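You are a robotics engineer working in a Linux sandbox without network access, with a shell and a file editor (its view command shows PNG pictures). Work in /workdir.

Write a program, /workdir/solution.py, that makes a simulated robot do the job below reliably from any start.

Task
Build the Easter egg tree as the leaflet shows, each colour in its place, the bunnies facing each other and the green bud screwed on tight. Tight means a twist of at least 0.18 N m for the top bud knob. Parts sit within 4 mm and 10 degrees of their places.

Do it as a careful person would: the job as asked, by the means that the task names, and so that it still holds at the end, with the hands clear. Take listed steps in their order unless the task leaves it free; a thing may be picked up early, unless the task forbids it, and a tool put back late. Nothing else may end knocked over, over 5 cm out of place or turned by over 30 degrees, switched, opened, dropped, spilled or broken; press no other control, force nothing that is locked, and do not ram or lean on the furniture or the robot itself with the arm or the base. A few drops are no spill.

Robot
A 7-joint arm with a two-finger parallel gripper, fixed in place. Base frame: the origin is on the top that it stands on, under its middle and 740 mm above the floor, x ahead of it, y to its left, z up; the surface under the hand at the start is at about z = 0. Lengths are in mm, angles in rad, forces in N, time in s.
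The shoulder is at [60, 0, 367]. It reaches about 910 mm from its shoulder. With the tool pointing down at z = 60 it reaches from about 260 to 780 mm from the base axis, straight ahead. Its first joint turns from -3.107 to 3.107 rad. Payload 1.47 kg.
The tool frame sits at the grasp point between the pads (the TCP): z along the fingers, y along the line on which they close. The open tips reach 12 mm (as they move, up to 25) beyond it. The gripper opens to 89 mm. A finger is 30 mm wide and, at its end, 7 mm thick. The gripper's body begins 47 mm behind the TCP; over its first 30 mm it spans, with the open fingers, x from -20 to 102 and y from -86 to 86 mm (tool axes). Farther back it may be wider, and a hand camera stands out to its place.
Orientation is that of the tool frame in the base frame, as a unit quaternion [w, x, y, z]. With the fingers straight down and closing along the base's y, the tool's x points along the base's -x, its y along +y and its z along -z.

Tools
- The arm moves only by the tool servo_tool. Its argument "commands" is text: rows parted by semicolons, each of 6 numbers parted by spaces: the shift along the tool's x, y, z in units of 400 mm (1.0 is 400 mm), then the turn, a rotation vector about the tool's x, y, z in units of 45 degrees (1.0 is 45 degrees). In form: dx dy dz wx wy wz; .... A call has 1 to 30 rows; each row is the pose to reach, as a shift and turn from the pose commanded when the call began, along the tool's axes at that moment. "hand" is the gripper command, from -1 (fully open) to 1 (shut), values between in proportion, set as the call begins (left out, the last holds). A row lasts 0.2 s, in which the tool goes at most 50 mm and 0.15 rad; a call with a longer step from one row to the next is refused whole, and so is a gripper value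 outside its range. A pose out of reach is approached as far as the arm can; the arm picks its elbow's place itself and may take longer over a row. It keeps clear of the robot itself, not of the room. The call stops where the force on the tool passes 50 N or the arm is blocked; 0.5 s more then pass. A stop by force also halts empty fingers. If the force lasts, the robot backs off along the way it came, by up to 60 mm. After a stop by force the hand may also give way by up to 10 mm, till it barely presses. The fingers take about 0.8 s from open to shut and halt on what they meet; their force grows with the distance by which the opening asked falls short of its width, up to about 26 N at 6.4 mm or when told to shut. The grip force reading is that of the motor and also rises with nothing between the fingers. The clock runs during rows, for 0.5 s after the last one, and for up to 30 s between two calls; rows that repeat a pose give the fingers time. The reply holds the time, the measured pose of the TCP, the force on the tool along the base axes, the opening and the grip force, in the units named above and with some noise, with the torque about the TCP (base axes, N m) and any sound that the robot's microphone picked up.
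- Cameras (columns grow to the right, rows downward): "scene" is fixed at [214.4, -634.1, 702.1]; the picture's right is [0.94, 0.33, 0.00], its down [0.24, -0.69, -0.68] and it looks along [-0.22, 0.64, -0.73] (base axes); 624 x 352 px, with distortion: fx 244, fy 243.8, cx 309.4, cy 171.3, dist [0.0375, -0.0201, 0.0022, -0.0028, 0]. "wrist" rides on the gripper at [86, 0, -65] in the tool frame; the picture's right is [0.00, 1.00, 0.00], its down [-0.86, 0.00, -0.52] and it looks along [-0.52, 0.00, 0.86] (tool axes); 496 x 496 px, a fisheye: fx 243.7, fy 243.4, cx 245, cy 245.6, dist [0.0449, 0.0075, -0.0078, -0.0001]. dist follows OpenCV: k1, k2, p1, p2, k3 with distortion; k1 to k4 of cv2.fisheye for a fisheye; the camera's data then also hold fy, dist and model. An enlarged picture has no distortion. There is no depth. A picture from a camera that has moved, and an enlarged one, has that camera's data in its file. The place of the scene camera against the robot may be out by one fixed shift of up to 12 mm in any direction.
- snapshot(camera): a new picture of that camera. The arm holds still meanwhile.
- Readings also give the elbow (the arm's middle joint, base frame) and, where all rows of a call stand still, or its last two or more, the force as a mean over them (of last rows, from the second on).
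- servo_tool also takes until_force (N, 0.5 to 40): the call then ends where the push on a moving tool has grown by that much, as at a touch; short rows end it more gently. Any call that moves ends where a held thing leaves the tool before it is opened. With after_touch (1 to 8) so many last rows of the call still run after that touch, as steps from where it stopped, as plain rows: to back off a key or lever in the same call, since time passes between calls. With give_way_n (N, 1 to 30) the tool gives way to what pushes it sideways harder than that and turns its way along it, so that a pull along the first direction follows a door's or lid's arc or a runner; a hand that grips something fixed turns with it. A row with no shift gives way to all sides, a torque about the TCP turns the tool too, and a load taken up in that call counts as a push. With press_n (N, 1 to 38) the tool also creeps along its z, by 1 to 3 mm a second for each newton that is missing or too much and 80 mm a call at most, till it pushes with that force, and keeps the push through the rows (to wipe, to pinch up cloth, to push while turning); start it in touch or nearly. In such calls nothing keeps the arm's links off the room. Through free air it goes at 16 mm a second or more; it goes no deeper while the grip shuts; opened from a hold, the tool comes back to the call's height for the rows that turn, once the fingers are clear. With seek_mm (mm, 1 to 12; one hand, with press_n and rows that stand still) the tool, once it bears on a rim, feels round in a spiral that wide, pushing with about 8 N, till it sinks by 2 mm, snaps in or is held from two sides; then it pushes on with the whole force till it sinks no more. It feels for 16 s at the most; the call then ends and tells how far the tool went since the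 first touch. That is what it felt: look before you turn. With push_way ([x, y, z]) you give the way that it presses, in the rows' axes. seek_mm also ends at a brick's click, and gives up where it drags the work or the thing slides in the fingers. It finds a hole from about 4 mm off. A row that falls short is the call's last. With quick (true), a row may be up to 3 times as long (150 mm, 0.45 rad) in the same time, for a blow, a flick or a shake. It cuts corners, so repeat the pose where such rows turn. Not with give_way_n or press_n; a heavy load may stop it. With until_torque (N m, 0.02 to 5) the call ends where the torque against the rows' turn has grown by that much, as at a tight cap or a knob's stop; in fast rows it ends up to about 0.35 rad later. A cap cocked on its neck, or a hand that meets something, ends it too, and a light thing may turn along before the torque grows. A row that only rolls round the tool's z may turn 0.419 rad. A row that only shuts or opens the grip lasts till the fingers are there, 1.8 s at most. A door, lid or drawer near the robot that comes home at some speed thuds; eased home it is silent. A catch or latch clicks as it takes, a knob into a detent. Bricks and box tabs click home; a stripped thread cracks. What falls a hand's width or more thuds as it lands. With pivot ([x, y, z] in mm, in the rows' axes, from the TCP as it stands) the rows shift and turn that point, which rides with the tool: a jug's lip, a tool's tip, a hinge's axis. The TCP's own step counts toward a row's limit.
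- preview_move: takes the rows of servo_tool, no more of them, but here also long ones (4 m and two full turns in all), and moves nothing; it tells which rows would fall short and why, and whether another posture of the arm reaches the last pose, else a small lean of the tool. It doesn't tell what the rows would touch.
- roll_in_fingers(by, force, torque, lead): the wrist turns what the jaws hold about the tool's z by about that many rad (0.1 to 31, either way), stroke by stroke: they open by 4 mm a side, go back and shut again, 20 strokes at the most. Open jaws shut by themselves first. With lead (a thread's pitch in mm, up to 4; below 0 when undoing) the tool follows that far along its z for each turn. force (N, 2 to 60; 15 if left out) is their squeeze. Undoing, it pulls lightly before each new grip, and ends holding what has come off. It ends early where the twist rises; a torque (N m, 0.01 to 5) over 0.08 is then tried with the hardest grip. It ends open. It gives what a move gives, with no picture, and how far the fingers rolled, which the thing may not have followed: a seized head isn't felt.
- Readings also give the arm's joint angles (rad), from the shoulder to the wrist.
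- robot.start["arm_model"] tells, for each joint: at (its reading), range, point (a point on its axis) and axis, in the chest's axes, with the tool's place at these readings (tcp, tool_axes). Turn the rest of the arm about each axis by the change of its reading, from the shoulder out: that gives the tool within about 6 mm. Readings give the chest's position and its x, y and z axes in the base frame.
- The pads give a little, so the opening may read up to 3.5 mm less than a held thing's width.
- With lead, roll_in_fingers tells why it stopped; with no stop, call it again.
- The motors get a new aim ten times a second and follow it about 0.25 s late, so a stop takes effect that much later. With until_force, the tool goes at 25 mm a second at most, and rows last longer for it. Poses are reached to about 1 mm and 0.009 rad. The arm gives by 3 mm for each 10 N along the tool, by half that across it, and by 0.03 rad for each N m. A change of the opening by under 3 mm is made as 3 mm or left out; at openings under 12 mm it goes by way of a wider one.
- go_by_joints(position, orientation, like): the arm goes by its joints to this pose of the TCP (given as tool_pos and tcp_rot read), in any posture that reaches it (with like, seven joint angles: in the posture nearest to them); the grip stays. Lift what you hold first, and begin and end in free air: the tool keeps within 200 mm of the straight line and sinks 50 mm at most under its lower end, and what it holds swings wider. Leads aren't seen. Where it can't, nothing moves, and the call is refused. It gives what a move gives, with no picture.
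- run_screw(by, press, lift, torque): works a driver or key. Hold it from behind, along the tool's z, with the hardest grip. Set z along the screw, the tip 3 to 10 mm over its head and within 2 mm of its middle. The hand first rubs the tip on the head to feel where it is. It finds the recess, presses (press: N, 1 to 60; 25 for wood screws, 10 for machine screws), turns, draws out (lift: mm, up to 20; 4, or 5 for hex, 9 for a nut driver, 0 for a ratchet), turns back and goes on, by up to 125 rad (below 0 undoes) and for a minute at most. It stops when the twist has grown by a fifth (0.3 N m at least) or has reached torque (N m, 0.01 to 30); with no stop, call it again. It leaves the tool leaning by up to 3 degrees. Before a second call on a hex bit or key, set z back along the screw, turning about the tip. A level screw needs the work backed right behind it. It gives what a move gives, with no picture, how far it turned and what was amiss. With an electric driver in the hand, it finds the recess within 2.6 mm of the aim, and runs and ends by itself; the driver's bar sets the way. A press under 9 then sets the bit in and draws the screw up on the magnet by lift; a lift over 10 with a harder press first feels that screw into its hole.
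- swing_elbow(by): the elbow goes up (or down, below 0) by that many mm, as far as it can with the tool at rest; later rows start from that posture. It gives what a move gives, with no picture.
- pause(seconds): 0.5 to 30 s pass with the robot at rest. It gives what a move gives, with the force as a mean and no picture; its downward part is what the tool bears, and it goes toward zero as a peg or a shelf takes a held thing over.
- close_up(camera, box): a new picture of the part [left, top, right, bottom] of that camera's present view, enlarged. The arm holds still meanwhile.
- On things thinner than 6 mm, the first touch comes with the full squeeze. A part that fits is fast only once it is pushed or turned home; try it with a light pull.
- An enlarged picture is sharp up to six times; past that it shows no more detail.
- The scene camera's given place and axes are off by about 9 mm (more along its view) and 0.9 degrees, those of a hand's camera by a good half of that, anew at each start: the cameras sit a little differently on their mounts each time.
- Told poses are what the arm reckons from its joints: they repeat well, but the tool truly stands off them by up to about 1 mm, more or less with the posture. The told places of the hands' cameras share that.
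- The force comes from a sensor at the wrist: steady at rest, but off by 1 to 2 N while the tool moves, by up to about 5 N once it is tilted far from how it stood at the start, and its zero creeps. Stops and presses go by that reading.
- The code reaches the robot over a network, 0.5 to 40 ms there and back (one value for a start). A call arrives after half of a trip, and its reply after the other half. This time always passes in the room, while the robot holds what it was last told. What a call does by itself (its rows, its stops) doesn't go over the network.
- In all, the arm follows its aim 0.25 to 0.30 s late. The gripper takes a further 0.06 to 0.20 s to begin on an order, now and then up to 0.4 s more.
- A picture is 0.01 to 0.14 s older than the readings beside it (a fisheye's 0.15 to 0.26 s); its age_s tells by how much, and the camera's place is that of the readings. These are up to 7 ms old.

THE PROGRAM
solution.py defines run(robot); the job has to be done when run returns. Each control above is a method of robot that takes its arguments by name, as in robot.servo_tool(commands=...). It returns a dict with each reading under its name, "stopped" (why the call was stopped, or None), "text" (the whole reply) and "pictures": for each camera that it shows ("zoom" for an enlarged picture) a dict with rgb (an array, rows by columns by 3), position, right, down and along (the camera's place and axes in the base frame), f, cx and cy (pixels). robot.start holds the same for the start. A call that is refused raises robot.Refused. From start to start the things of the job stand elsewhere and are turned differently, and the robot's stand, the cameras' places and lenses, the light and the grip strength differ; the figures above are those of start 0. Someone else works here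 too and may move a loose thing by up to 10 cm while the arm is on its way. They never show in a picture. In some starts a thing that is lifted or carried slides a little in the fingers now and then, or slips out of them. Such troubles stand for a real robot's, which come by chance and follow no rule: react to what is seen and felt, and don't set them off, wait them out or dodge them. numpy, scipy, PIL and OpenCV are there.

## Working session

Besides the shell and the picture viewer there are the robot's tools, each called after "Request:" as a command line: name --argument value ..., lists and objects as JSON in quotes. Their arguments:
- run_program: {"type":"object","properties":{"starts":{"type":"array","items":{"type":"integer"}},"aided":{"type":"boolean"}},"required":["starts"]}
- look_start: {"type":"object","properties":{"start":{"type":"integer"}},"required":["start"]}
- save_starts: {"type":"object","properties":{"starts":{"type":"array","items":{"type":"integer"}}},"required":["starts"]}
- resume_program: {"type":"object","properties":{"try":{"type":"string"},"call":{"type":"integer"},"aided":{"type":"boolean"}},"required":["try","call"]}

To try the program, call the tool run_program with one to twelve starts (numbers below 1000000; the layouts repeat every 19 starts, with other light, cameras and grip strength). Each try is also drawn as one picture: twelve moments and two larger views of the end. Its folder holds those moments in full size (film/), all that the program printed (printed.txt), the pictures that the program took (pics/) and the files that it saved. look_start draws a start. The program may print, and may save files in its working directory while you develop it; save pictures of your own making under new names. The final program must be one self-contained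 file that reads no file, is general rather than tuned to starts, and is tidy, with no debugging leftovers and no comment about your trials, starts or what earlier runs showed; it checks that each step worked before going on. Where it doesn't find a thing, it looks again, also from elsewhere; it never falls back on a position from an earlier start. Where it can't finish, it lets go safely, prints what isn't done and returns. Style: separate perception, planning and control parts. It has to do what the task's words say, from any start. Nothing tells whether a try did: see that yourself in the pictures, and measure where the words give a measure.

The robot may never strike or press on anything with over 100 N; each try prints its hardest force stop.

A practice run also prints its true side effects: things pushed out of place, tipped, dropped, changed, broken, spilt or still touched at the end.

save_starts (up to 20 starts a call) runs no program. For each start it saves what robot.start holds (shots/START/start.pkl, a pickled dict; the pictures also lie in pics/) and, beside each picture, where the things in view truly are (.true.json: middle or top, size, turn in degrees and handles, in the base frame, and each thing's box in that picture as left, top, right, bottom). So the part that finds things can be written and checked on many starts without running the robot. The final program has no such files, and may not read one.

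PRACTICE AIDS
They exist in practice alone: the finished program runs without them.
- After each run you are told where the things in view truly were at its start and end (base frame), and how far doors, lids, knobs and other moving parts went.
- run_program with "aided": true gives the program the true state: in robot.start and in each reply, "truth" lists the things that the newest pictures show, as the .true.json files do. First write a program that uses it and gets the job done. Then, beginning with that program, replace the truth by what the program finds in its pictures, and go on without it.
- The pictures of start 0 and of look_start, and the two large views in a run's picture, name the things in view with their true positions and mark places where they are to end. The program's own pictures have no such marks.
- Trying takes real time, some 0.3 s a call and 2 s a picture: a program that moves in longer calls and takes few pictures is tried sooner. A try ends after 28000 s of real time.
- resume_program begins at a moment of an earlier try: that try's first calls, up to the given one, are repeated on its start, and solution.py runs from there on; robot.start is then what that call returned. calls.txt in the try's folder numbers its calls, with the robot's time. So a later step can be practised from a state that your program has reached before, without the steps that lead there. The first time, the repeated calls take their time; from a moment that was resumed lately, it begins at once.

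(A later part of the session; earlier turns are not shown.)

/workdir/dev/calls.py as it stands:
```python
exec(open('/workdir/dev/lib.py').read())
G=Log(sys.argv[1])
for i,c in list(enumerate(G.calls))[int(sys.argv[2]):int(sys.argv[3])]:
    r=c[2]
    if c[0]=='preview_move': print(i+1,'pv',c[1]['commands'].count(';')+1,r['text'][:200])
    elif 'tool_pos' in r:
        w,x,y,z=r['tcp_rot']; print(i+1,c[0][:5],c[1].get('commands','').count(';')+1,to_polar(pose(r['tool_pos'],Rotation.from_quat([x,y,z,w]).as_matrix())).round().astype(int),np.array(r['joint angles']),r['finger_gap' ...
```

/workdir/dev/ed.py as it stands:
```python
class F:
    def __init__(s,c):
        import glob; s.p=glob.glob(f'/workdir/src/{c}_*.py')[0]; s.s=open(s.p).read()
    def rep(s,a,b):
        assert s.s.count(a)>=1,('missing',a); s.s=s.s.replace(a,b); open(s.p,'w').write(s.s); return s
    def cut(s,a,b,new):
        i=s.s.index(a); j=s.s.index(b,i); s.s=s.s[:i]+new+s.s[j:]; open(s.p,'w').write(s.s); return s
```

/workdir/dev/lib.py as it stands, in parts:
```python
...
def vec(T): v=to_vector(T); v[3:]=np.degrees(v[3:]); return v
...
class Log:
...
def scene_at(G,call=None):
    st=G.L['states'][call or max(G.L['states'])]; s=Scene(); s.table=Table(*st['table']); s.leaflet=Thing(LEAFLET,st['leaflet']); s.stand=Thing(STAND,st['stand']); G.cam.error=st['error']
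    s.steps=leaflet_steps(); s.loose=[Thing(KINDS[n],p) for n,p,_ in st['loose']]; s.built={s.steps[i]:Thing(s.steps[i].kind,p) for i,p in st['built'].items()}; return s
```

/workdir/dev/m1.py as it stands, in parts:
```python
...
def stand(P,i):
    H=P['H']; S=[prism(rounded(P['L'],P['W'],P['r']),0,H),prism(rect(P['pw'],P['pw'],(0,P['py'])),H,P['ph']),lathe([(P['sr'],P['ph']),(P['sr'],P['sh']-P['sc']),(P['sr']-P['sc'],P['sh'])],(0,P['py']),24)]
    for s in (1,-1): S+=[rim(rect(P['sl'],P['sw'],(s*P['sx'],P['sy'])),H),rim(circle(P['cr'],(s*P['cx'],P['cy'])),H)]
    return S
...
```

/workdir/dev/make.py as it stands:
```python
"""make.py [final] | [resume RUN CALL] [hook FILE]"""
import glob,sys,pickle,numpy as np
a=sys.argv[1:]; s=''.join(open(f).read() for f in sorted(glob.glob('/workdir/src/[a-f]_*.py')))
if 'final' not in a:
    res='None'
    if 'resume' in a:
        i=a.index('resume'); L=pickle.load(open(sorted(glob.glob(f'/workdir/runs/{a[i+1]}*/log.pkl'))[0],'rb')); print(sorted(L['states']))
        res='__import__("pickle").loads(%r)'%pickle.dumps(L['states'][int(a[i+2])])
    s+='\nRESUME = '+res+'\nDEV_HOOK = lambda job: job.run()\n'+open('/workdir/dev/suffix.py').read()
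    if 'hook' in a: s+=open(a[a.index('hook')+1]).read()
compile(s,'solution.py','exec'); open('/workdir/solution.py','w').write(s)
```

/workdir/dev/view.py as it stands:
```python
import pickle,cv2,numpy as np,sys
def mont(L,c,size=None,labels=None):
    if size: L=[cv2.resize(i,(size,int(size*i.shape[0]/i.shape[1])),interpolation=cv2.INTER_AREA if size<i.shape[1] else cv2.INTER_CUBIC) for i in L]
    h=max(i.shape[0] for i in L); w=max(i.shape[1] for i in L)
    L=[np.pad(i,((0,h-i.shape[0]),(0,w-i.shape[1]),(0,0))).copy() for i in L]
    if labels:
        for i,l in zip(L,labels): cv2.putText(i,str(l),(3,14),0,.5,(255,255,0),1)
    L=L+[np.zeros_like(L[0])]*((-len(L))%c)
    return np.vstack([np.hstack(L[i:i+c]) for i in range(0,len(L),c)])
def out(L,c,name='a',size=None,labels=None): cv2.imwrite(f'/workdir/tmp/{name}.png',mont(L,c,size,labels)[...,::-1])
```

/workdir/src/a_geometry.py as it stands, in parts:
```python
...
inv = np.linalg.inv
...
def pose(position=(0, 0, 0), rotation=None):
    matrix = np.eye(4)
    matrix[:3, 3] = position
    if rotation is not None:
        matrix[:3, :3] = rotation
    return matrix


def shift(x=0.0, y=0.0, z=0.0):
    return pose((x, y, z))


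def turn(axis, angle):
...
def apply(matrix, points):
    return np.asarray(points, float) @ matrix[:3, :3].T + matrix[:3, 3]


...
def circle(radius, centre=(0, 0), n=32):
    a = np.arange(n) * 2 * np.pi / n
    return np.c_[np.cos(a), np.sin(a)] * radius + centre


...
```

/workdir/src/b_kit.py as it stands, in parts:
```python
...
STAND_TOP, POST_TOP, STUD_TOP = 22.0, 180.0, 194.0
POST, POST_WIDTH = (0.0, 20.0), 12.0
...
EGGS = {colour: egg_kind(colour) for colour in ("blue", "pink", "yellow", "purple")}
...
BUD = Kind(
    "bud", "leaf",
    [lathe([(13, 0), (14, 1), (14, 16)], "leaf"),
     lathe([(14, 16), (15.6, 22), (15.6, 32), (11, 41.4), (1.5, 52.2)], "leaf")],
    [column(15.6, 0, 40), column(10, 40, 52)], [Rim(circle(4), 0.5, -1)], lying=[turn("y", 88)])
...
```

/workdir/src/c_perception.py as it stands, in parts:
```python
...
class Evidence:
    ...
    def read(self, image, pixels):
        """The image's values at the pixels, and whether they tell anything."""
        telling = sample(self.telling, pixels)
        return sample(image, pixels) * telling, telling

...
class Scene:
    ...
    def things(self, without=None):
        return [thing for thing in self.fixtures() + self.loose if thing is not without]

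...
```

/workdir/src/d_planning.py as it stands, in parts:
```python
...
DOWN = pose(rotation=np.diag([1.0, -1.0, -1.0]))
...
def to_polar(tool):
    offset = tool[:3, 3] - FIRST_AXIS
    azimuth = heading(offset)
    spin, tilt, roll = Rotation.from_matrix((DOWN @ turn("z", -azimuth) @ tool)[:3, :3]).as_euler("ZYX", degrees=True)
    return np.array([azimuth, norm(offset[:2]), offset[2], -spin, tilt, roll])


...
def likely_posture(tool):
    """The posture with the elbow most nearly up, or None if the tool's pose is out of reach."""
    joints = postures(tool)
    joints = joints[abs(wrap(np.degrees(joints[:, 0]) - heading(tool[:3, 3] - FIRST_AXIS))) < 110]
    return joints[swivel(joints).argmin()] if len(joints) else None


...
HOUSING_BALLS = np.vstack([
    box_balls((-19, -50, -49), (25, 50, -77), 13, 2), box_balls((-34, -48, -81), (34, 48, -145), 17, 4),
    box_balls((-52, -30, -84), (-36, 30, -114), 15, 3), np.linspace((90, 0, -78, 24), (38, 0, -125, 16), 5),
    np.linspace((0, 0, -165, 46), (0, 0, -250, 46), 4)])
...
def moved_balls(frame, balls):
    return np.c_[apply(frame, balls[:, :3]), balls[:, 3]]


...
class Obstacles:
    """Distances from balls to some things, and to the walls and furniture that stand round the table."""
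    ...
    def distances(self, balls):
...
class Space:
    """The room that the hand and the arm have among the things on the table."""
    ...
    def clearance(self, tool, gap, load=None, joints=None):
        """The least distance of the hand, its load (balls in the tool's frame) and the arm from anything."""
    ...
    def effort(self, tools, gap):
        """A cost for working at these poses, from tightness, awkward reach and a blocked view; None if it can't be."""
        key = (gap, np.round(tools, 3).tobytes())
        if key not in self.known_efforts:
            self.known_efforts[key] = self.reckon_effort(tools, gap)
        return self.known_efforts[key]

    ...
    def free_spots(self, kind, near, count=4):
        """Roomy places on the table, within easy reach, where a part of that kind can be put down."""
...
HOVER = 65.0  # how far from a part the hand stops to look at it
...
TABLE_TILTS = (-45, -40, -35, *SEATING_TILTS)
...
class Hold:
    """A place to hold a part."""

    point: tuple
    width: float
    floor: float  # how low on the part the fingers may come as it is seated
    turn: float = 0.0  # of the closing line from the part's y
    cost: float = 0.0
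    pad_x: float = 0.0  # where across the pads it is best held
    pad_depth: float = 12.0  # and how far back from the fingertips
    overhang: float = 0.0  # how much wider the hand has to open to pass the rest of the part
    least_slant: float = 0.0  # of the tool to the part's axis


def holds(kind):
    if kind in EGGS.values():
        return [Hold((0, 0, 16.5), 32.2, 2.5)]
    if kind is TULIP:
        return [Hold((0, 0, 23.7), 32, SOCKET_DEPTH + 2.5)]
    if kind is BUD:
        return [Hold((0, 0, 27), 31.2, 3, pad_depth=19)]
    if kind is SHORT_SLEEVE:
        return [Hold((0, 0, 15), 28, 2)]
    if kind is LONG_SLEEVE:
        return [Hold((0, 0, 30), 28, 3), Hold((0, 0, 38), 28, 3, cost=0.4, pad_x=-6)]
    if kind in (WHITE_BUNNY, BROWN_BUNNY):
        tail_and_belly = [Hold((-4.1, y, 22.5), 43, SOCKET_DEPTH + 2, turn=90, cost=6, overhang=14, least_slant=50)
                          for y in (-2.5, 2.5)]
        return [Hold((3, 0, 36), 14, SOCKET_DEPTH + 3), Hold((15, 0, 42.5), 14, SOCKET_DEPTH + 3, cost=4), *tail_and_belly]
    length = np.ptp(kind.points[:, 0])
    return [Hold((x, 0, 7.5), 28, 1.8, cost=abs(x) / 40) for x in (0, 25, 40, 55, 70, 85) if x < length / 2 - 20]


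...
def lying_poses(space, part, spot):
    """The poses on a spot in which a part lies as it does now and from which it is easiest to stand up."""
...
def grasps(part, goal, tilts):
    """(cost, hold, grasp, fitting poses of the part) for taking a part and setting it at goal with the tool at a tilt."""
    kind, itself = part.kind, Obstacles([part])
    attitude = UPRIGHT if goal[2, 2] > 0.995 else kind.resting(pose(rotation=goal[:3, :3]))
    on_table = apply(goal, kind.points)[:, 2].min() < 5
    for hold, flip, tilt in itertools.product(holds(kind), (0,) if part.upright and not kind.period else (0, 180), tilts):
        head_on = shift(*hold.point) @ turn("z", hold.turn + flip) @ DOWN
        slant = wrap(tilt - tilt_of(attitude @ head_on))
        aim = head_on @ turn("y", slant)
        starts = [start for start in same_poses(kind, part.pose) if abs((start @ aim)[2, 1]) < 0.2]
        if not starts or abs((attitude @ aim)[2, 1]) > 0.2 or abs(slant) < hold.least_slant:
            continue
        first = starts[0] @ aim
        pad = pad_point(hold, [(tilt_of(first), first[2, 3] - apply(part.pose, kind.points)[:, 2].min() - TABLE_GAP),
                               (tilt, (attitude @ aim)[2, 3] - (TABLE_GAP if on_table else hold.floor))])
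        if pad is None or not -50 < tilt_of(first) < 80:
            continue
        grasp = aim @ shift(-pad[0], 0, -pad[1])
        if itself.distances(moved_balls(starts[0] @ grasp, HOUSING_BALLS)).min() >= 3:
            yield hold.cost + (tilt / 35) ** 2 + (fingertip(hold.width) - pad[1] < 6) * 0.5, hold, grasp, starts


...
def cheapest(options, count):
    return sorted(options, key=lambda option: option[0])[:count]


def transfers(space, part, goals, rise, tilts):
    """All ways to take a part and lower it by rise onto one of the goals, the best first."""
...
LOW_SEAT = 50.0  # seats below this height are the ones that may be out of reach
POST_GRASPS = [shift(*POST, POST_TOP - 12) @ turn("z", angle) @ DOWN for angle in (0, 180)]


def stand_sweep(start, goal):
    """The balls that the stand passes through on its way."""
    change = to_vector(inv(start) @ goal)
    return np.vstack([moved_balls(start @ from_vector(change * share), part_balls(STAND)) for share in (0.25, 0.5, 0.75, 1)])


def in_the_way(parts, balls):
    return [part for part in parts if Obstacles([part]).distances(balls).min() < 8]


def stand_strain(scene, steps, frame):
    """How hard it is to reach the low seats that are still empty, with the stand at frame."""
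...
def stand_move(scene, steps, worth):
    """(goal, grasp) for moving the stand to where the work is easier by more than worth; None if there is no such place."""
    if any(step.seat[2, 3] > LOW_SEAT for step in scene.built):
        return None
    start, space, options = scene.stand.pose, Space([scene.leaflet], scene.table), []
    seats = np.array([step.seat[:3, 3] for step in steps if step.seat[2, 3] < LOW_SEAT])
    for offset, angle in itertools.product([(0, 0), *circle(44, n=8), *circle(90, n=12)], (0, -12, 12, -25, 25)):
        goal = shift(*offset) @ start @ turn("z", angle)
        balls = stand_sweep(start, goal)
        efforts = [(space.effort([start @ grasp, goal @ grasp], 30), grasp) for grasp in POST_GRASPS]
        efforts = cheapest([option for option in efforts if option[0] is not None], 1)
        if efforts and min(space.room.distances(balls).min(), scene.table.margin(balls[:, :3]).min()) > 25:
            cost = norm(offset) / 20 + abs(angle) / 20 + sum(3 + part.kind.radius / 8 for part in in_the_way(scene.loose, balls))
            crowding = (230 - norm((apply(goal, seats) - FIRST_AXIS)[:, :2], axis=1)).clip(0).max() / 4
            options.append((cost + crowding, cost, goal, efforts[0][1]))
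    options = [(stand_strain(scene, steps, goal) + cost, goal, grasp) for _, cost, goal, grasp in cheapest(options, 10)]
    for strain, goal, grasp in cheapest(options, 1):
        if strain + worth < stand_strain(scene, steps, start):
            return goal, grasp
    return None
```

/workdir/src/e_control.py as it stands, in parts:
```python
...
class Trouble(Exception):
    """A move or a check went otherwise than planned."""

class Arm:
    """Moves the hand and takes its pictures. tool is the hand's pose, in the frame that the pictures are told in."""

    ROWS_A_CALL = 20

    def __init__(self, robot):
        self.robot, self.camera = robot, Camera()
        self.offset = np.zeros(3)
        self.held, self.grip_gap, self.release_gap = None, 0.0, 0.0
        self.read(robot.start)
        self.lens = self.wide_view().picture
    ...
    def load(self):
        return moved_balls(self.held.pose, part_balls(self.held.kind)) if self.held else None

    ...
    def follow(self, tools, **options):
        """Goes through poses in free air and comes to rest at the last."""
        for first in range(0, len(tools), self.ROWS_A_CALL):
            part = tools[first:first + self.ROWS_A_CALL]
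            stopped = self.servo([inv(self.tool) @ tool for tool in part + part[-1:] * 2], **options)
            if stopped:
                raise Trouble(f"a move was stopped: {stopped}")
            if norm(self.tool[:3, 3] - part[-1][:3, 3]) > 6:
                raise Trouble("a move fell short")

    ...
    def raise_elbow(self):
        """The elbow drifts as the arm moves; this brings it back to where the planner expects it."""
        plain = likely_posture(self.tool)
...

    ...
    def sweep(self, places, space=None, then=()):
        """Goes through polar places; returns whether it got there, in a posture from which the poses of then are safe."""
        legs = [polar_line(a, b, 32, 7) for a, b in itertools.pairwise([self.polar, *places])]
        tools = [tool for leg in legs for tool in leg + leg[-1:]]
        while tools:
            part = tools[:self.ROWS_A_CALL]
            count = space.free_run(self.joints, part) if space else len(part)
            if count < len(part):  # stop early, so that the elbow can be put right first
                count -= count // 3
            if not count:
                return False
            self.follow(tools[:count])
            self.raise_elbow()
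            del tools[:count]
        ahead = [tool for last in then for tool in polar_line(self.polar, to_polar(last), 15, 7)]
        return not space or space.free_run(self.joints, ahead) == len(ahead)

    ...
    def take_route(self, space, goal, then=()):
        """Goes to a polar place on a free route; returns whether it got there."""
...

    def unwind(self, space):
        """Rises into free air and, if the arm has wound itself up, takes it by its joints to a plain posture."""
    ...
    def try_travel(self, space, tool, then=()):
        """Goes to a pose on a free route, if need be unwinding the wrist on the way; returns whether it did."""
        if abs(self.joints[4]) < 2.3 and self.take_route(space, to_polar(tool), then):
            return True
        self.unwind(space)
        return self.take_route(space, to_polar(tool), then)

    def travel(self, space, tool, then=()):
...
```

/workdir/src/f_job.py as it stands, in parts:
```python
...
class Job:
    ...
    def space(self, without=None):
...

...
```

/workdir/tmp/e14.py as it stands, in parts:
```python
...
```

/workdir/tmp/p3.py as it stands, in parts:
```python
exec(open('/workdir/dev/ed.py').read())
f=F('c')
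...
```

View /workdir/tmp/a.png

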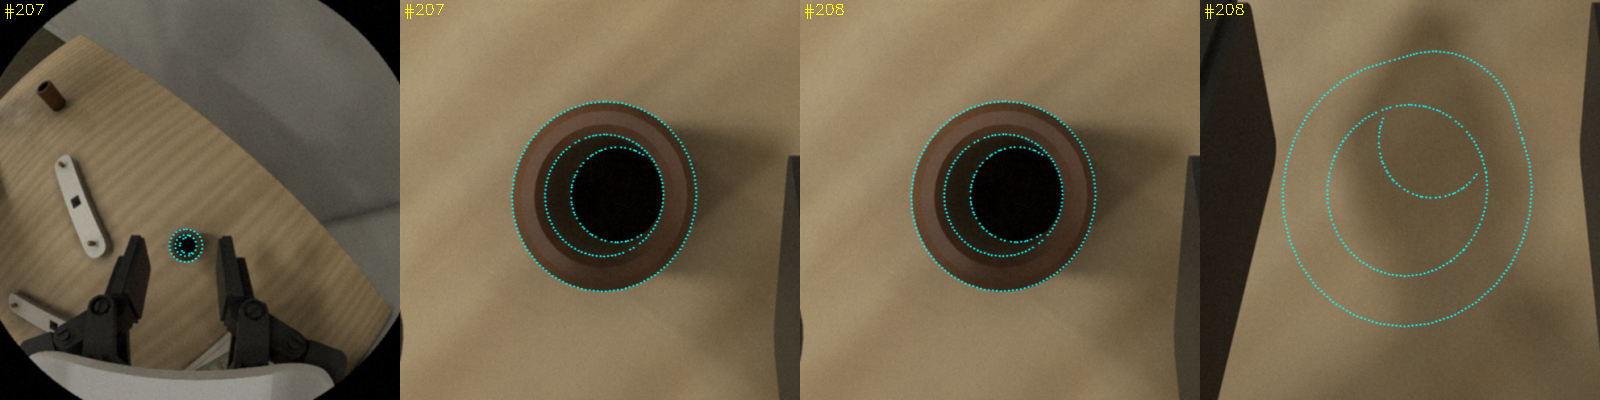

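```bash
cd /workdir; ls shots | tr '\n' ' '; ls shots/9 shots/9/pics; python3 - <<'EOF'
import json,glob,numpy as np
for s in range(19):
    seen={}
    for f in glob.glob(f'/workdir/shots/{s}/pics/*.true.json'):
        j=json.load(open(f))
        if s==0 and not seen: print(str(j)[:600])
        for t in (j if isinstance(j,list) else j.get('things',[])):
            p=t.get('middle') or t.get('top'); seen[t['name']]=p
    r=sorted([(round(np.hypot(p[0]-60,p[1])),n) for n,p in seen.items() if p],reverse=True)
    print(s,len(r),r[:3])
EOF
python3 tmp/e14.py | head -30
```

```text
0 1 10 11 12 13 14 15 16 17 18 2 3 4 5 6 7 8 9 shots/9:
pics
start.pkl

shots/9/pics:
000_scene.json
000_scene.png
000_scene.true.json
000_wrist.json
000_wrist.png
000_wrist.true.json
{'time_s': 0.0, 'things': [{'name': 'tree stand', 'centre': [327.0, 129.0, 97.0], 'size': [260.0, 120.0, 194.0], 'yaw': -94.0, 'tilt': 0, 'foot_top_z': [0.0, 194.0], 'box': [72, 236, 206, 303]}, {'name': 'short trunk sleeve', 'centre': [343.0, 615.0, 11.0], 'size': [28.0, 27.0, 22.0], 'yaw': 166.0, 'tilt': 0, 'foot_top_z': [0.0, 22.0], 'box': [377, 267, 394, 285]}, {'name': 'long branch', 'centre': [332.0, 307.0, 12.0], 'size': [250.0, 28.0, 23.0], 'yaw': 5.0, 'tilt': 0, 'foot_top_z': [0.0, 23.0], 'box': [214, 206, 245, 321]}, {'name': 'painted egg', 'centre': [445.0, -327.0, 21.0], 'size': [3
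0 0 []
1 0 []
2 0 []
3 0 []
4 0 []
5 0 []
6 0 []
7 0 []
8 0 []
9 0 []
10 0 []
11 0 []
12 0 []
13 0 []
14 0 []
15 0 []
16 0 []
17 0 []
18 0 []
[[  0.02   0.76   0.65 356.51]
 [ -0.02   0.65  -0.76 722.56]
 [ -1.    -0.     0.03  14.42]
 [  0.     0.     0.     1.  ]] 112.71351997618888 [566.69 467.4    0.77]
[array([267.08, 444.09,   0.  ]), array([305.12, 525.66,   0.  ]), array([207.07, 404.07,   0.  ]), array([186.82, 473.3 ,   0.  ])]
all 1.7 [  66.  768.   31. -115.  -43.   -0.] 0 -2.2 None
all 2.5 [  66.  768.   31. -115.  -33.   -0.] 0 7.1 None
all 3.2 [  66.  767.   30. -115.  -25.   -0.] 0 14.4 None
all 4.2 [  66.  770.   29. -116.  -16.   -0.] 0 14.5 None
all 1.7 [ 66. 768.  31.  65.  43.   0.] 0 15.6 None
all 1.3 [ 66. 767.  30.  65.  48.   0.] 0 9.1 None
all 1.0 [ 66. 767.  30.  65.  53.   0.] 0 -7.8 None
all 0.5 [ 66. 767.  28.  65.  63.   0.] 0 -39.3 None
all 0.1 [ 66. 767.  22.  65.  76.   0.] 0 -76.9 None
no table 1.7 [  66.  768.   31. -115.  -43.   -0.] 0 -2.2 None
no table 2.5 [  66.  768.   31. -115.  -33.   -0.] 0 7.1 None
no table 3.2 [  66.  767.   30. -115.  -25.   -0.] 0 14.4 None
no table 4.2 [  66.  770.   29. -116.  -16.   -0.] 0 14.5 None
no table 1.7 [ 66. 768.  31.  65.  43.   0.] 0 15.6 None
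no table 1.3 [ 66. 767.  30.  65.  48.   0.] 0 9.1 None
no table 1.0 [ 66. 767.  30.  65.  53.   0.] 0 -7.8 None
no table 0.5 [ 66. 767.  28.  65.  63.   0.] 0 -39.3 None
no table 0.1 [ 66. 767.  22.  65.  76.   0.] 0 -76.9 None
```

```bash
cd /workdir; python3 - <<'EOF'
import json,glob,numpy as np
for s in range(19):
    seen=set()
    for f in glob.glob(f'/workdir/shots/{s}/pics/*.true.json'):
        for t in json.load(open(f))['things']:
            p=t['centre']; seen.add((round(np.hypot(p[0]-60,p[1])),t['name'],round(p[0]),round(p[1])))
    print(s,len(seen),sorted(seen,reverse=True)[:3],[x for x in seen if 'bud' in x[1]])
EOF
python3 - <<'EOF'
exec(open('/workdir/dev/lib.py').read())
G=Log('049_start9')
for c in sorted(G.L['states']):
    print(c,[p[:3,3].round() for n,p,_ in G.L['states'][c]['loose'] if n=='bud'],end='; ')
EOF
```

```text
0 16 [(677, 'short trunk sleeve', 343, 615), (579, 'long trunk sleeve', 378, 484), (543, 'long trunk sleeve', 286, 494)] []
1 16 [(586, 'painted egg', 431, -454), (575, 'painted egg', 129, -571), (543, 'short trunk sleeve', 602, 40)] []
2 16 [(765, 'short trunk sleeve', 784, 246), (687, 'long trunk sleeve', 726, 170), (643, 'medium branch', 494, 474)] []
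3 16 [(527, 'painted egg', 332, -451), (498, 'painted egg', 239, -465), (440, 'painted egg', 288, -376)] []
4 16 [(557, 'short trunk sleeve', 601, 132), (538, 'painted egg', 332, -464), (530, 'painted egg', 145, -523)] []
5 16 [(598, 'long trunk sleeve', 417, 480), (511, 'painted egg', 571, -14), (503, 'painted egg', 514, -216)] []
6 16 [(612, 'short trunk sleeve', 384, 519), (551, 'painted egg', 507, -322), (543, 'painted egg', 196, -526)] []
7 16 [(607, 'short trunk sleeve', 288, 563), (604, 'short branch', 173, 593), (592, 'long trunk sleeve', 440, 454)] []
8 16 [(771, 'medium branch', 142, 767), (701, 'long trunk sleeve', 448, 584), (693, 'long trunk sleeve', 352, 628)] []
9 16 [(673, 'short branch', 221, 653), (612, 'long branch', 408, 503), (564, 'medium branch', 265, 525)] []
10 16 [(638, 'painted egg', 420, -527), (590, 'painted egg', 191, -575), (584, 'painted egg', 561, -301)] []
11 16 [(675, 'medium branch', 266, 643), (613, 'short trunk sleeve', 438, 482), (535, 'painted egg', 595, 21)] []
12 16 [(551, 'painted egg', 387, -444), (512, 'short trunk sleeve', 397, 385), (505, 'medium branch', 198, 486)] []
13 16 [(639, 'painted egg', 382, -552), (602, 'painted egg', 600, -267), (523, 'painted egg', 228, -495)] []
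14 16 [(728, 'long trunk sleeve', 363, 662), (690, 'long trunk sleeve', 421, 588), (678, 'short branch', 251, 651)] []
15 16 [(642, 'long trunk sleeve', 269, 607), (616, 'short branch', 390, 520), (511, 'painted egg', 429, -354)] []
16 16 [(618, 'painted egg', 621, -260), (617, 'painted egg', 297, -570), (508, 'painted egg', 355, -414)] []
17 16 [(625, 'medium branch', 227, 602), (573, 'long trunk sleeve', 326, 507), (570, 'short trunk sleeve', 270, 530)] []
18 16 [(554, 'long trunk sleeve', 376, 455), (551, 'painted egg', 563, -226), (525, 'short branch', 303, 465)] []
98 [array([357., 722.,  15.])]; 134 [array([357., 722.,  15.])]; 171 [array([357., 722.,  15.])]; 206 [array([357., 722.,  15.])]; 239 [array([357., 722.,  15.])]; 264 [array([357., 722.,  15.])]; 302 [array([357., 722.,  15.])]; 371 [array([356., 721.,  16.])]; 413 [array([356., 721.,  16.])]; 455 [array([356., 721.,  16.])]; 491 [array([356., 721.,  16.])]; 527 [array([356., 721.,  16.])]; 564 [array([356., 721.,  16.])]; 602 [array([356., 721.,  16.])]; 640 [array([356., 721.,  16.])]; 682 [array([357., 722.,  15.])]; 730 [array([357., 722.,  15.])]; 766 [array([357., 722.,  15.])]; 803 [array([357., 722.,  15.])]; 837 [array([357., 722.,  15.])]; 871 [array([357., 722.,  15.])]; 912 [array([357., 722.,  15.])]; 954 [array([357., 723.,  14.])]; 1036 [array([357., 723.,  14.])]; 1118 [array([357., 724.,  14.])]; 1205 [array([357., 722.,  15.])]; 1288 [array([357., 723.,  14.])]; 1370 [array([357., 724.,  14.])]; 1456 [array([357., 723.,  15.])]; 1458 [array([357., 723.,  15.])]; 
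```

```bash
cd /workdir; python3 - <<'EOF'
exec(open('/workdir/dev/ed.py').read())
F('d').rep('''    turn: float = 0.0  # of the closing line from the part's y
''','''    turn: tuple = ("z", 0)  # of the closing line from the part's y
''').rep('''def holds(kind):
    if kind in EGGS.values():
        return [Hold((0, 0, 16.5), 32.2, 2.5)]''','''def holds(kind):
    length, _, height = np.ptp(kind.points, axis=0)
    end_to_end = Hold((0, 0, height / 2), height, 0, ("x", 90), cost=8)
    if kind in EGGS.values():
        return [Hold((0, 0, 16.5), 32.2, 2.5), end_to_end]''').rep("pad_depth=19)]","pad_depth=19), end_to_end]").rep("[Hold((0, 0, 15), 28, 2)]","[Hold((0, 0, 15), 28, 2), end_to_end]").rep("cost=0.4, pad_x=-6)]","cost=0.4, pad_x=-6), end_to_end]").rep("turn=90, cost=6","(\"z\", 90), cost=6").rep('''    length = np.ptp(kind.points[:, 0])
    return [Hold((x''','''    return [Hold((x''').rep('''shift(*hold.point) @ turn("z", hold.turn + flip) @ DOWN''','''shift(*hold.point) @ turn(*hold.turn) @ turn("z", flip) @ DOWN''')
EOF
cat > tmp/e16.py <<'EOF'
exec(open('/workdir/dev/lib.py').read())
G=Log('049_start9'); s=scene_at(G,954); part=next(p for p in s.loose if p.kind is BUD); sp=Space(s.things(part),s.table)
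spots=sp.free_spots(BUD,part.centre)
for spot in spots[:2]:
    t=time.time(); goals=lying_poses(sp,part,spot); print(spot,len(goals),time.time()-t)
    for x in transfers(sp,part,goals,40,TABLE_TILTS)[:4]: print(round(x.cost,1),x.hold.point,to_polar(x.start@x.grasp).round(),to_polar(x.goal@x.grasp).round(),x.opening, apply(inv(x.grasp),x.hold.point))
EOF
python3 tmp/e16.py
```

```text
[267.08 444.09   0.  ] 3 1.7555086612701416
9.8 (0, 0, np.float64(26.1)) [ 66. 767.  28. -25.  25.  -2.] [ 65. 491.  28. 111.  25.  -2.] 65.2 [-3.    0.   12.57]
11.1 (0, 0, np.float64(26.1)) [ 66. 764.  29. -25.  35.  -2.] [ 64. 492.  29. 112.  35.  -2.] 65.2 [-3.    0.   14.57]
12.0 (0, 0, np.float64(26.1)) [ 66. 767.  28. 155. -25.   2.] [ 65. 492.  28. -24. -25.   2.] 65.2 [ 3.    0.   12.57]
12.1 (0, 0, np.float64(26.1)) [ 66. 767.  28. -25.  25.  -2.] [ 65. 492.  28. 156.  25.  -2.] 65.2 [-3.    0.   12.57]
[305.12 525.66   0.  ] 3 1.4493887424468994
12.0 (0, 0, np.float64(26.1)) [ 66. 767.  28. 155. -25.   2.] [ 65. 583.  28.  21. -25.   2.] 65.2 [ 3.    0.   12.57]
12.0 (0, 0, np.float64(26.1)) [ 66. 767.  28. 155. -25.   2.] [ 65. 582.  28. -24. -25.   2.] 65.2 [ 3.    0.   12.57]
12.2 (0, 0, np.float64(26.1)) [ 66. 767.  28. -25.  25.  -2.] [ 65. 582.  28. 156.  25.  -2.] 65.2 [-3.    0.   12.57]
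12.4 (0, 0, np.float64(26.1)) [ 66. 767.  28. -25.  25.  -2.] [  65.  583.   28. -159.   25.   -2.] 65.2 [-3.    0.   12.57]
```

```bash
cd /workdir; dev/n 049_start12 | head -12; cat > tmp/e17.py <<'EOF'
exec(open('/workdir/dev/lib.py').read())
G=Log('049_start12'); print(sorted(G.L['states'])); s=scene_at(G,161); print(s.stand.pose.round(2), len(s.built))
sp=Space(s.things(s.stand),s.table); me=Obstacles([s.stand])
for a in (0,90,180,270):
  for tilt in (-40,-20,0,20,40,60,75):
    g=shift(*POST,POST_TOP-12)@turn('z',a)@DOWN@turn('y',tilt); t=s.stand.pose@g
    print(a,tilt,to_polar(t).round(),sp.effort([t,shift(0,0,HOVER)@t],30),round(sp.clearance(t,30)),round(me.distances(moved_balls(t,HOUSING_BALLS)).min()),likely_posture(t))
EOF
python3 tmp/e17.py
```

```text
== 049_start12
[98] LOOKED mount [ 3.5 -2.3 -5.1  0.1 -0.1 -0.1] found 19 of 19 ['bud']
[98] MOVE STAND [44.  0.] 0.0 !
[103]  #54 track_stand stand [-1.1  1.6 -0.  -0.   0.  -1.6] s0.06 !
[103] TROUBLE in place_stand the stand is not where it should be
[161]  #55 track_stand stand [-2.2  0.2 -0.2 -0.  -0.   0.1] s0.07 !
[161] LOOKED mount [ 3.5 -2.3 -5.1  0.1 -0.1 -0.1] found 19 of 19 ['bud']
[315] TROUBLE in build no short sleeve can be brought to its place
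[371] LOOKED mount [ 3.5 -2.3 -5.1  0.1 -0.1 -0.1] found 15 of 15 ['bud']
[371] TROUBLE in build no short sleeve can be brought to its place
[475] LOOKED mount [ 3.5 -2.3 -5.1  0.1 -0.1 -0.1] found 15 of 15 ['bud']
[475] TROUBLE in build no short sleeve can be brought to its place
[98, 161, 195, 230, 266, 315, 371, 475, 574, 677, 782, 881, 984, 986]
[[  0.04  -1.    -0.   207.58]
 [  1.     0.04   0.   -23.65]
 [ -0.    -0.     1.    -0.96]
 [  0.     0.     0.     1.  ]] 0
0 -40 [-10. 130. 167.  97. -40.  -0.] 1.0337402087019296 11 25 [ 0.85 -0.63 -0.17  3.15 -0.61  1.24 -0.4 ]
0 -20 [-10. 130. 167.  98. -20.  -0.] None 11 21 [ 0.87 -0.15 -0.23  2.91  2.65 -0.67  2.7 ]
0 0 [-10. 130. 167.  98.  -0.  -0.] None 10 21 [ 1.13 -0.71 -0.88  3.    2.37 -0.81  2.6 ]
0 20 [-10. 130. 167.  98.  20.  -0.] None 12 21 [-1.08 -0.08  0.22  2.83 -2.73 -0.69  0.4 ]
0 40 [-10. 130. 167.  98.  40.  -0.] 1.1321639577670313 16 25 [-0.77 -0.49 -0.18  3.07  0.38  1.14 -2.7 ]
0 60 [-10. 130. 167.  98.  60.  -0.] None 22 31 [-0.88  0.68 -0.31  2.51 -2.56 -1.13 -0.2 ]
0 75 [-10. 130. 167.  98.  75.  -0.] 2.601490763187324 26 36 [-1.44  0.31  0.28  2.69  0.41  1.41 -3.  ]
90 -40 [ -10.  130.  167. -172.  -40.    0.] None -82 25 None
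90 -20 [ -10.  130.  167. -172.  -20.    0.] None -53 21 None
90 0 [ -10.  130.  167. -172.   -0.    0.] None -35 21 [ 1.11 -0.69 -0.86  3.    2.39 -0.79  1.  ]
90 20 [ -10.  130.  167. -173.   20.    0.] None -4 21 [-0.24 -0.69  0.15  3.09  0.07  1.09  3.  ]
90 40 [ -10.  130.  167. -173.   40.    0.] None 34 25 [-0.65 -0.24  0.57  2.83  0.07  1.22  3.  ]
90 60 [ -10.  130.  167. -173.   60.    0.] None 47 31 [ 0.6   0.24 -0.67  2.58  0.06  1.43  3.  ]
90 75 [ -10.  130.  167. -173.   75.    0.] None 48 36 [ 0.27  0.47 -0.34  2.4   0.05  1.61  3.  ]
180 -40 [-10. 130. 167. -82. -40.   0.] 1.1244536227890531 16 25 [-0.87 -0.49 -0.07  3.07  0.43  1.16  0.4 ]
180 -20 [-10. 130. 167. -82. -20.   0.] 7.4228119277706925 12 21 [-1.52 -1.73  1.16  3.15  1.2   2.07  0.1 ]
180 0 [-10. 130. 167. -82.   0.   0.] None 10 21 [ 1.09 -0.67 -0.85  2.99  2.41 -0.77 -0.6 ]
180 20 [-10. 130. 167. -82.  20.   0.] None 11 21 [ 0.63 -0.14 -0.01  2.9   2.68 -0.66 -0.5 ]
180 40 [-10. 130. 167. -83.  40.   0.] 1.1867193398937204 11 25 [ 0.96 -0.65 -0.32  3.14 -0.68  1.28  2.8 ]
180 60 [-10. 130. 167. -83.  60.   0.] 1.421040745570541 11 31 [ 1.32 -0.09 -0.43  2.94 -0.59  1.3   3.  ]
180 75 [-10. 130. 167. -83.  75.   0.] 5.899272110057256 12 36 [ 1.42  0.28 -0.4   2.79 -0.46  1.34  3.  ]
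270 -40 [-10. 130. 167.   7. -40.  -0.] 0.14750601968356888 48 25 [ 0.07 -0.2  -0.18  2.83 -0.08  1.22  0.  ]
270 -20 [-10. 130. 167.   7. -20.  -0.] 0.021556279626999377 50 21 [-0.18 -0.69  0.07  3.09  0.02  1.08 -0.1 ]
270 0 [-10. 130. 167.   8.   0.  -0.] None 20 21 [ 1.06 -0.65 -0.84  2.99  2.43 -0.76 -2.2 ]
270 20 [-10. 130. 167.   8.  20.  -0.] None -53 21 None
270 40 [-10. 130. 167.   8.  40.  -0.] None -82 25 None
270 60 [-10. 130. 167.   8.  60.  -0.] None -77 31 [-2.02  1.18 -0.96  3.14 -2.14 -1.05 -1.4 ]
270 75 [-10. 130. 167.   8.  75.  -0.] None -64 36 [ 0.1   2.02  0.39  2.95 -1.05  3.07 -1.4 ]
```

```bash
cd /workdir; python3 - <<'EOF'
exec(open('/workdir/dev/ed.py').read())
F('d').rep('''POST_GRASPS = [shift(*POST, POST_TOP - 12) @ turn("z", angle) @ DOWN for angle in (0, 180)]
''','''

def post_grasps(space, frame):
    """The three best (cost, grasp) for lifting the stand by its post; it hangs steadiest if the fingers close along its y."""
    found = []
    for angle, tilt in itertools.product((0, 90, 180, 270), (0, -20, 20, -40, 40)):
        grasp = shift(*POST, POST_TOP - 12) @ turn("z", angle) @ DOWN @ turn("y", tilt)
        effort = space.effort([frame @ grasp, shift(0, 0, HOVER) @ frame @ grasp], 30)
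        if effort is not None:
            found.append((effort + abs(tilt) / 8 + angle % 180 / 45, grasp))
    return cheapest(found, 3)
''').rep('''    for offset, angle in itertools.product([(0, 0), *circle(44, n=8), *circle(90, n=12)], (0, -12, 12, -25, 25)):''','''    offsets, lifts = [(0, 0), *circle(44, n=8), *circle(90, n=12), *circle(140, n=12)], post_grasps(space, start)
    for offset, angle in itertools.product(offsets, (0, -12, 12, -25, 25)):''').rep('''        efforts = [(space.effort([start @ grasp, goal @ grasp], 30), grasp) for grasp in POST_GRASPS]
        efforts = cheapest([option for option in efforts if option[0] is not None], 1)
        if efforts and min(''','''        grasp = next((grasp for _, grasp in lifts if space.effort([goal @ grasp], 30) is not None), None)
        if grasp is not None and min(''').rep("cost, goal, efforts[0][1]))","cost, goal, grasp))")
EOF
cat > tmp/e18.py <<'EOF'
exec(open('/workdir/dev/lib.py').read())
for r,c in (('049_start12',161),('049_start12',98),('049_start12',371),('049_start10',None),('049_start14',None)):
    G=Log(r); s=scene_at(G,c or min(G.L['states'])); t=time.time(); s0=stand_strain(s,s.steps,s.stand.pose)
    m=stand_move(s,s.steps,7)
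    print(r,round(s0),round(time.time()-t),m and (round(stand_strain(s,s.steps,m[0])),(m[0]-s.stand.pose)[:2,3].round(),vec(inv(s.stand.pose)@m[0])[5].round(),to_polar(s.stand.pose@m[1]).round(),[p.kind.name for p in in_the_way(s.loose,stand_sweep(s.stand.pose,m[0]))]),flush=True)
EOF
python3 tmp/e18.py
```

```text
049_start12 277 14 (37, array([121.,  70.]), np.float64(12.0), array([-10., 130., 167.,   7., -20.,  -0.]), ['pink egg'])
049_start12 154 14 (44, array([44.,  0.]), np.float64(0.0), array([ 14., 175., 167.,  73., -20.,   0.]), [])
049_start12 260 7 (23, array([90.,  0.]), np.float64(0.0), array([-10., 130., 167.,   7., -20.,  -0.]), [])
049_start10 54 17 (38, array([  0., -44.]), np.float64(-25.0), array([-28., 227., 168., -62.,   0.,  -0.]), [])
049_start14 285 15 (40, array([44.,  0.]), np.float64(25.0), array([ 47., 268., 167.,  21.,   0.,   0.]), [])
```

```bash
cd /workdir; grep -h "TROUBLE" runs/04[0-9]*/notes.txt runs/03[5-9]*/notes.txt | sed 's/^\[[0-9]*\] //' | sort | uniq -c | sort -rn | head -40; grep -n "^\[62[0-9]\]" runs/049_start9/notes.txt | cut -c1-200; python3 dev/calls.py 049_start9 615 628
```

```text
     17 TROUBLE in build no short sleeve is to be seen
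      8 TROUBLE in command a move was refused: it found no way there; nothing moved
      8 TROUBLE in build there is no way to bring the white bunny to its place
      8 TROUBLE in build there is no way to bring the short sleeve to its place
      8 TROUBLE in build no short sleeve can be brought to its place
      8 TROUBLE in build no bud can be brought to its place
      8 TROUBLE in build no brown bunny can be taken
      7 TROUBLE in put_down the spot is not free
      5 TROUBLE in build there is no way to bring the brown bunny to its place
      3 TROUBLE in take the white bunny has moved
      3 TROUBLE in take the brown bunny is not where it was
      3 TROUBLE in look_round there is no way up
      3 TROUBLE in free_hand there is no room for the blue egg
      3 TROUBLE in build no blue egg can be taken
      2 TROUBLE in take the brown bunny is not between the fingers
      2 TROUBLE in take the brown bunny has shifted in the hand
      2 TROUBLE in take something new lies near the white bunny
      2 TROUBLE in put_down a move was stopped: stopped in row 5: the force on the tool changed by as much as was asked; the commanded pose now lies on the row's line, as far along as the tool got
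      2 TROUBLE in look_round a move was stopped: stopped in row 14: the force on the tool passed its limit at 50 N (the readings are from after the stop); the commanded pose is now the measured one
      2 TROUBLE in build no white bunny is to be seen
      1 TROUBLE in take there is no free route
      1 TROUBLE in take the white bunny is not where it was
      1 TROUBLE in take the short sleeve is not where it was
      1 TROUBLE in take the pink egg is not where it was
      1 TROUBLE in take the long sleeve has moved
      1 TROUBLE in take something new lies near the tulip
      1 TROUBLE in take something new lies near the purple egg
      1 TROUBLE in take something new lies near the brown bunny
      1 TROUBLE in take a move was stopped: stopped in row 21: the arm was blocked (hand on something outside); the commanded pose is now the measured one
      1 TROUBLE in take a move fell short
      1 TROUBLE in place_stand the stand is not where it should be
      1 TROUBLE in look_round a move was stopped: stopped in row 18: the force on the tool passed its limit at 50 N (the readings are from after the stop); the commanded pose is now the measured one
      1 TROUBLE in look_round a move was stopped: stopped in row 17: the force on the tool passed its limit at 50 N (the readings are from after the stop); the commanded pose is now the measured one
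      1 TROUBLE in look_round a move was stopped: stopped in row 16: the force on the tool passed its limit at 50 N (the readings are from after the stop); the commanded pose is now the measured one
      1 TROUBLE in insert the white bunny is stuck on its way home
      1 TROUBLE in insert the white bunny found no way in
      1 TROUBLE in insert the tulip found no way in
      1 TROUBLE in insert the medium branch is stuck on its way home
      1 TROUBLE in command the white bunny has slipped out of the hand
      1 TROUBLE in command the short sleeve has slipped out of the hand
343:[620]  #306 attempt long sleeve [-0.2  0.1 -0.  -0.  -0.1  0. ] s0.76 
344:[620]  #307 attempt long sleeve [-0.   0.1 -0.4  0.  -2.3  0. ] s0.76 
345:[620] taken gap 28.0 
346:[623] ODD ["out of reach, approached as far as the arm can: row 3 (row 3: the arm would meet the robot's body; short by 7.0 mm and 0.07 rad)"]
347:[623] TROUBLE in build a move fell short
348:[626] go_by_joints None [369.7 374.7 465.8]  
349:[626] TROUBLE in command a move was refused: it found no way there; nothing moved
350:[627] go_by_joints None [374.1 440.9 556.5]  
351:[628] go_by_joints None [325.4 479.5 589.3]  
352:[629] go_by_joints None [271.1 468.5 555.5]  
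616 servo 13 [ 87 499  50  93  45   0] [ 0.8   0.89  0.5   1.86  0.46  0.83 -2.33] 41.6 [-0.3, 0.4, 0.5] 
618 servo 3 [ 87 499  50  93  45   0] [ 0.8   0.89  0.5   1.86  0.46  0.83 -2.33] 28.0 [-0.2, 0.4, 0.6] 
619 servo 10 [ 86 501  88  94  45   0] [ 0.76  0.8   0.52  1.88  0.46  0.9  -2.29] 28.0 [-0.2, 0.2, 0.2] 
621 pv 8 every row is in reach
622 servo 22 [ 60 390 200  -5  45   0] [ 0.14 -0.26  1.03  2.68  3.    0.18 -2.71] 28.0 [-0.4, 0.2, 0.1] 
623 servo 18 [ 57 376 212 -18  45   0] [-0.07 -0.51  1.34  2.65  3.05  0.03 -2.32] 28.0 [-0.4, 0.5, 0.0] 
624 pv 2 every row is in reach
625 servo 9 [ 57 375 380 -18  31   0] [ 0.94 -0.27  0.22  2.17  2.88 -0.77 -2.5 ] 28.0 [-0.3, 0.2, 0.1] 
626 go_by 1 [ 50 486 466 -24  58  16] [ 0.99 -0.3   0.14  2.2   2.26 -0.37 -1.91] 28.0 [-0.2, 0.2, 0.1] 
627 go_by 1 [ 55 541 556 -44  66  48] [ 0.9  -0.34  0.18  2.19  1.82  0.01 -1.44] 28.0 [-0.8, 0.4, 1.5] 
628 go_by 1 [ 61 548 589 -39  59  53] [ 0.93 -0.36  0.1   2.17  1.36  0.37 -0.99] 28.0 [-0.1, 0.0, 0.1] 
```

```bash
cd /workdir; grep -h "robot's body\|robot itself\|blocked" runs/0[3-4]*/notes.txt | sed 's/^\[[0-9]*\] //' | cut -c1-200 | sort | uniq -c; python3 - <<'EOF'
exec(open('/workdir/dev/ed.py').read())
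F('e').rep('''

class Arm:''','''

class Cramped(Trouble):
    """The arm could not follow a move in the posture that it was in."""


class Arm:''').rep('''                raise Trouble(f"a move was stopped: {stopped}")''','''                raise (Cramped if "robot's body" in stopped else Trouble)(f"a move was stopped: {stopped}")''').rep('''raise Trouble("a move fell short")''','''raise Cramped("a move fell short")''').rep('''            self.follow(tools[:count])
            self.raise_elbow()''','''            try:
                self.follow(tools[:count])
            except Cramped:
                return False
            self.raise_elbow()''').rep('''        self.unwind(space)
        return self.take_route(space, to_polar(tool), then)
''','''        for _ in range(2):
            self.unwind(space)
            before = self.joints
            if self.take_route(space, to_polar(tool), then):
                return True
            if self.joints is before:
                break
        return False
''')
EOF
python3 dev/make.py
```

```text
      4 ODD ["out of reach, approached as far as the arm can: row 1 (row 1: the arm would meet the robot's body; short by 17.0 mm and 0.052 rad)"]
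      3 ODD ["out of reach, approached as far as the arm can: row 1 (row 1: the arm would meet the robot's body; short by 18.0 mm and 0.052 rad)"]
      1 ODD ["out of reach, approached as far as the arm can: row 2 (row 2: the arm would meet the robot's body; short by 1.0 mm and 0.052 rad)", 'hardest press of base, trunk or arm so far: 50 N']
      1 ODD ["out of reach, approached as far as the arm can: row 3 (row 3: the arm would meet the robot's body; short by 7.0 mm and 0.07 rad)"]
      1 ODD ["out of reach, approached as far as the arm can: row 4 (row 4: the arm would meet the robot's body; short by 6.0 mm and 0.017 rad)"]
      1 TROUBLE in build a move was stopped: stopped in row 2: the arm was blocked (arm near the robot's body); the commanded pose is now the measured one
      1 TROUBLE in take a move was stopped: stopped in row 21: the arm was blocked (hand on something outside); the commanded pose is now the measured one
      1 dropfail long sleeve Trouble('a move was stopped: stopped in row 15: the arm was blocked (forearm on something outside); the commanded pose is now the measured one')
```

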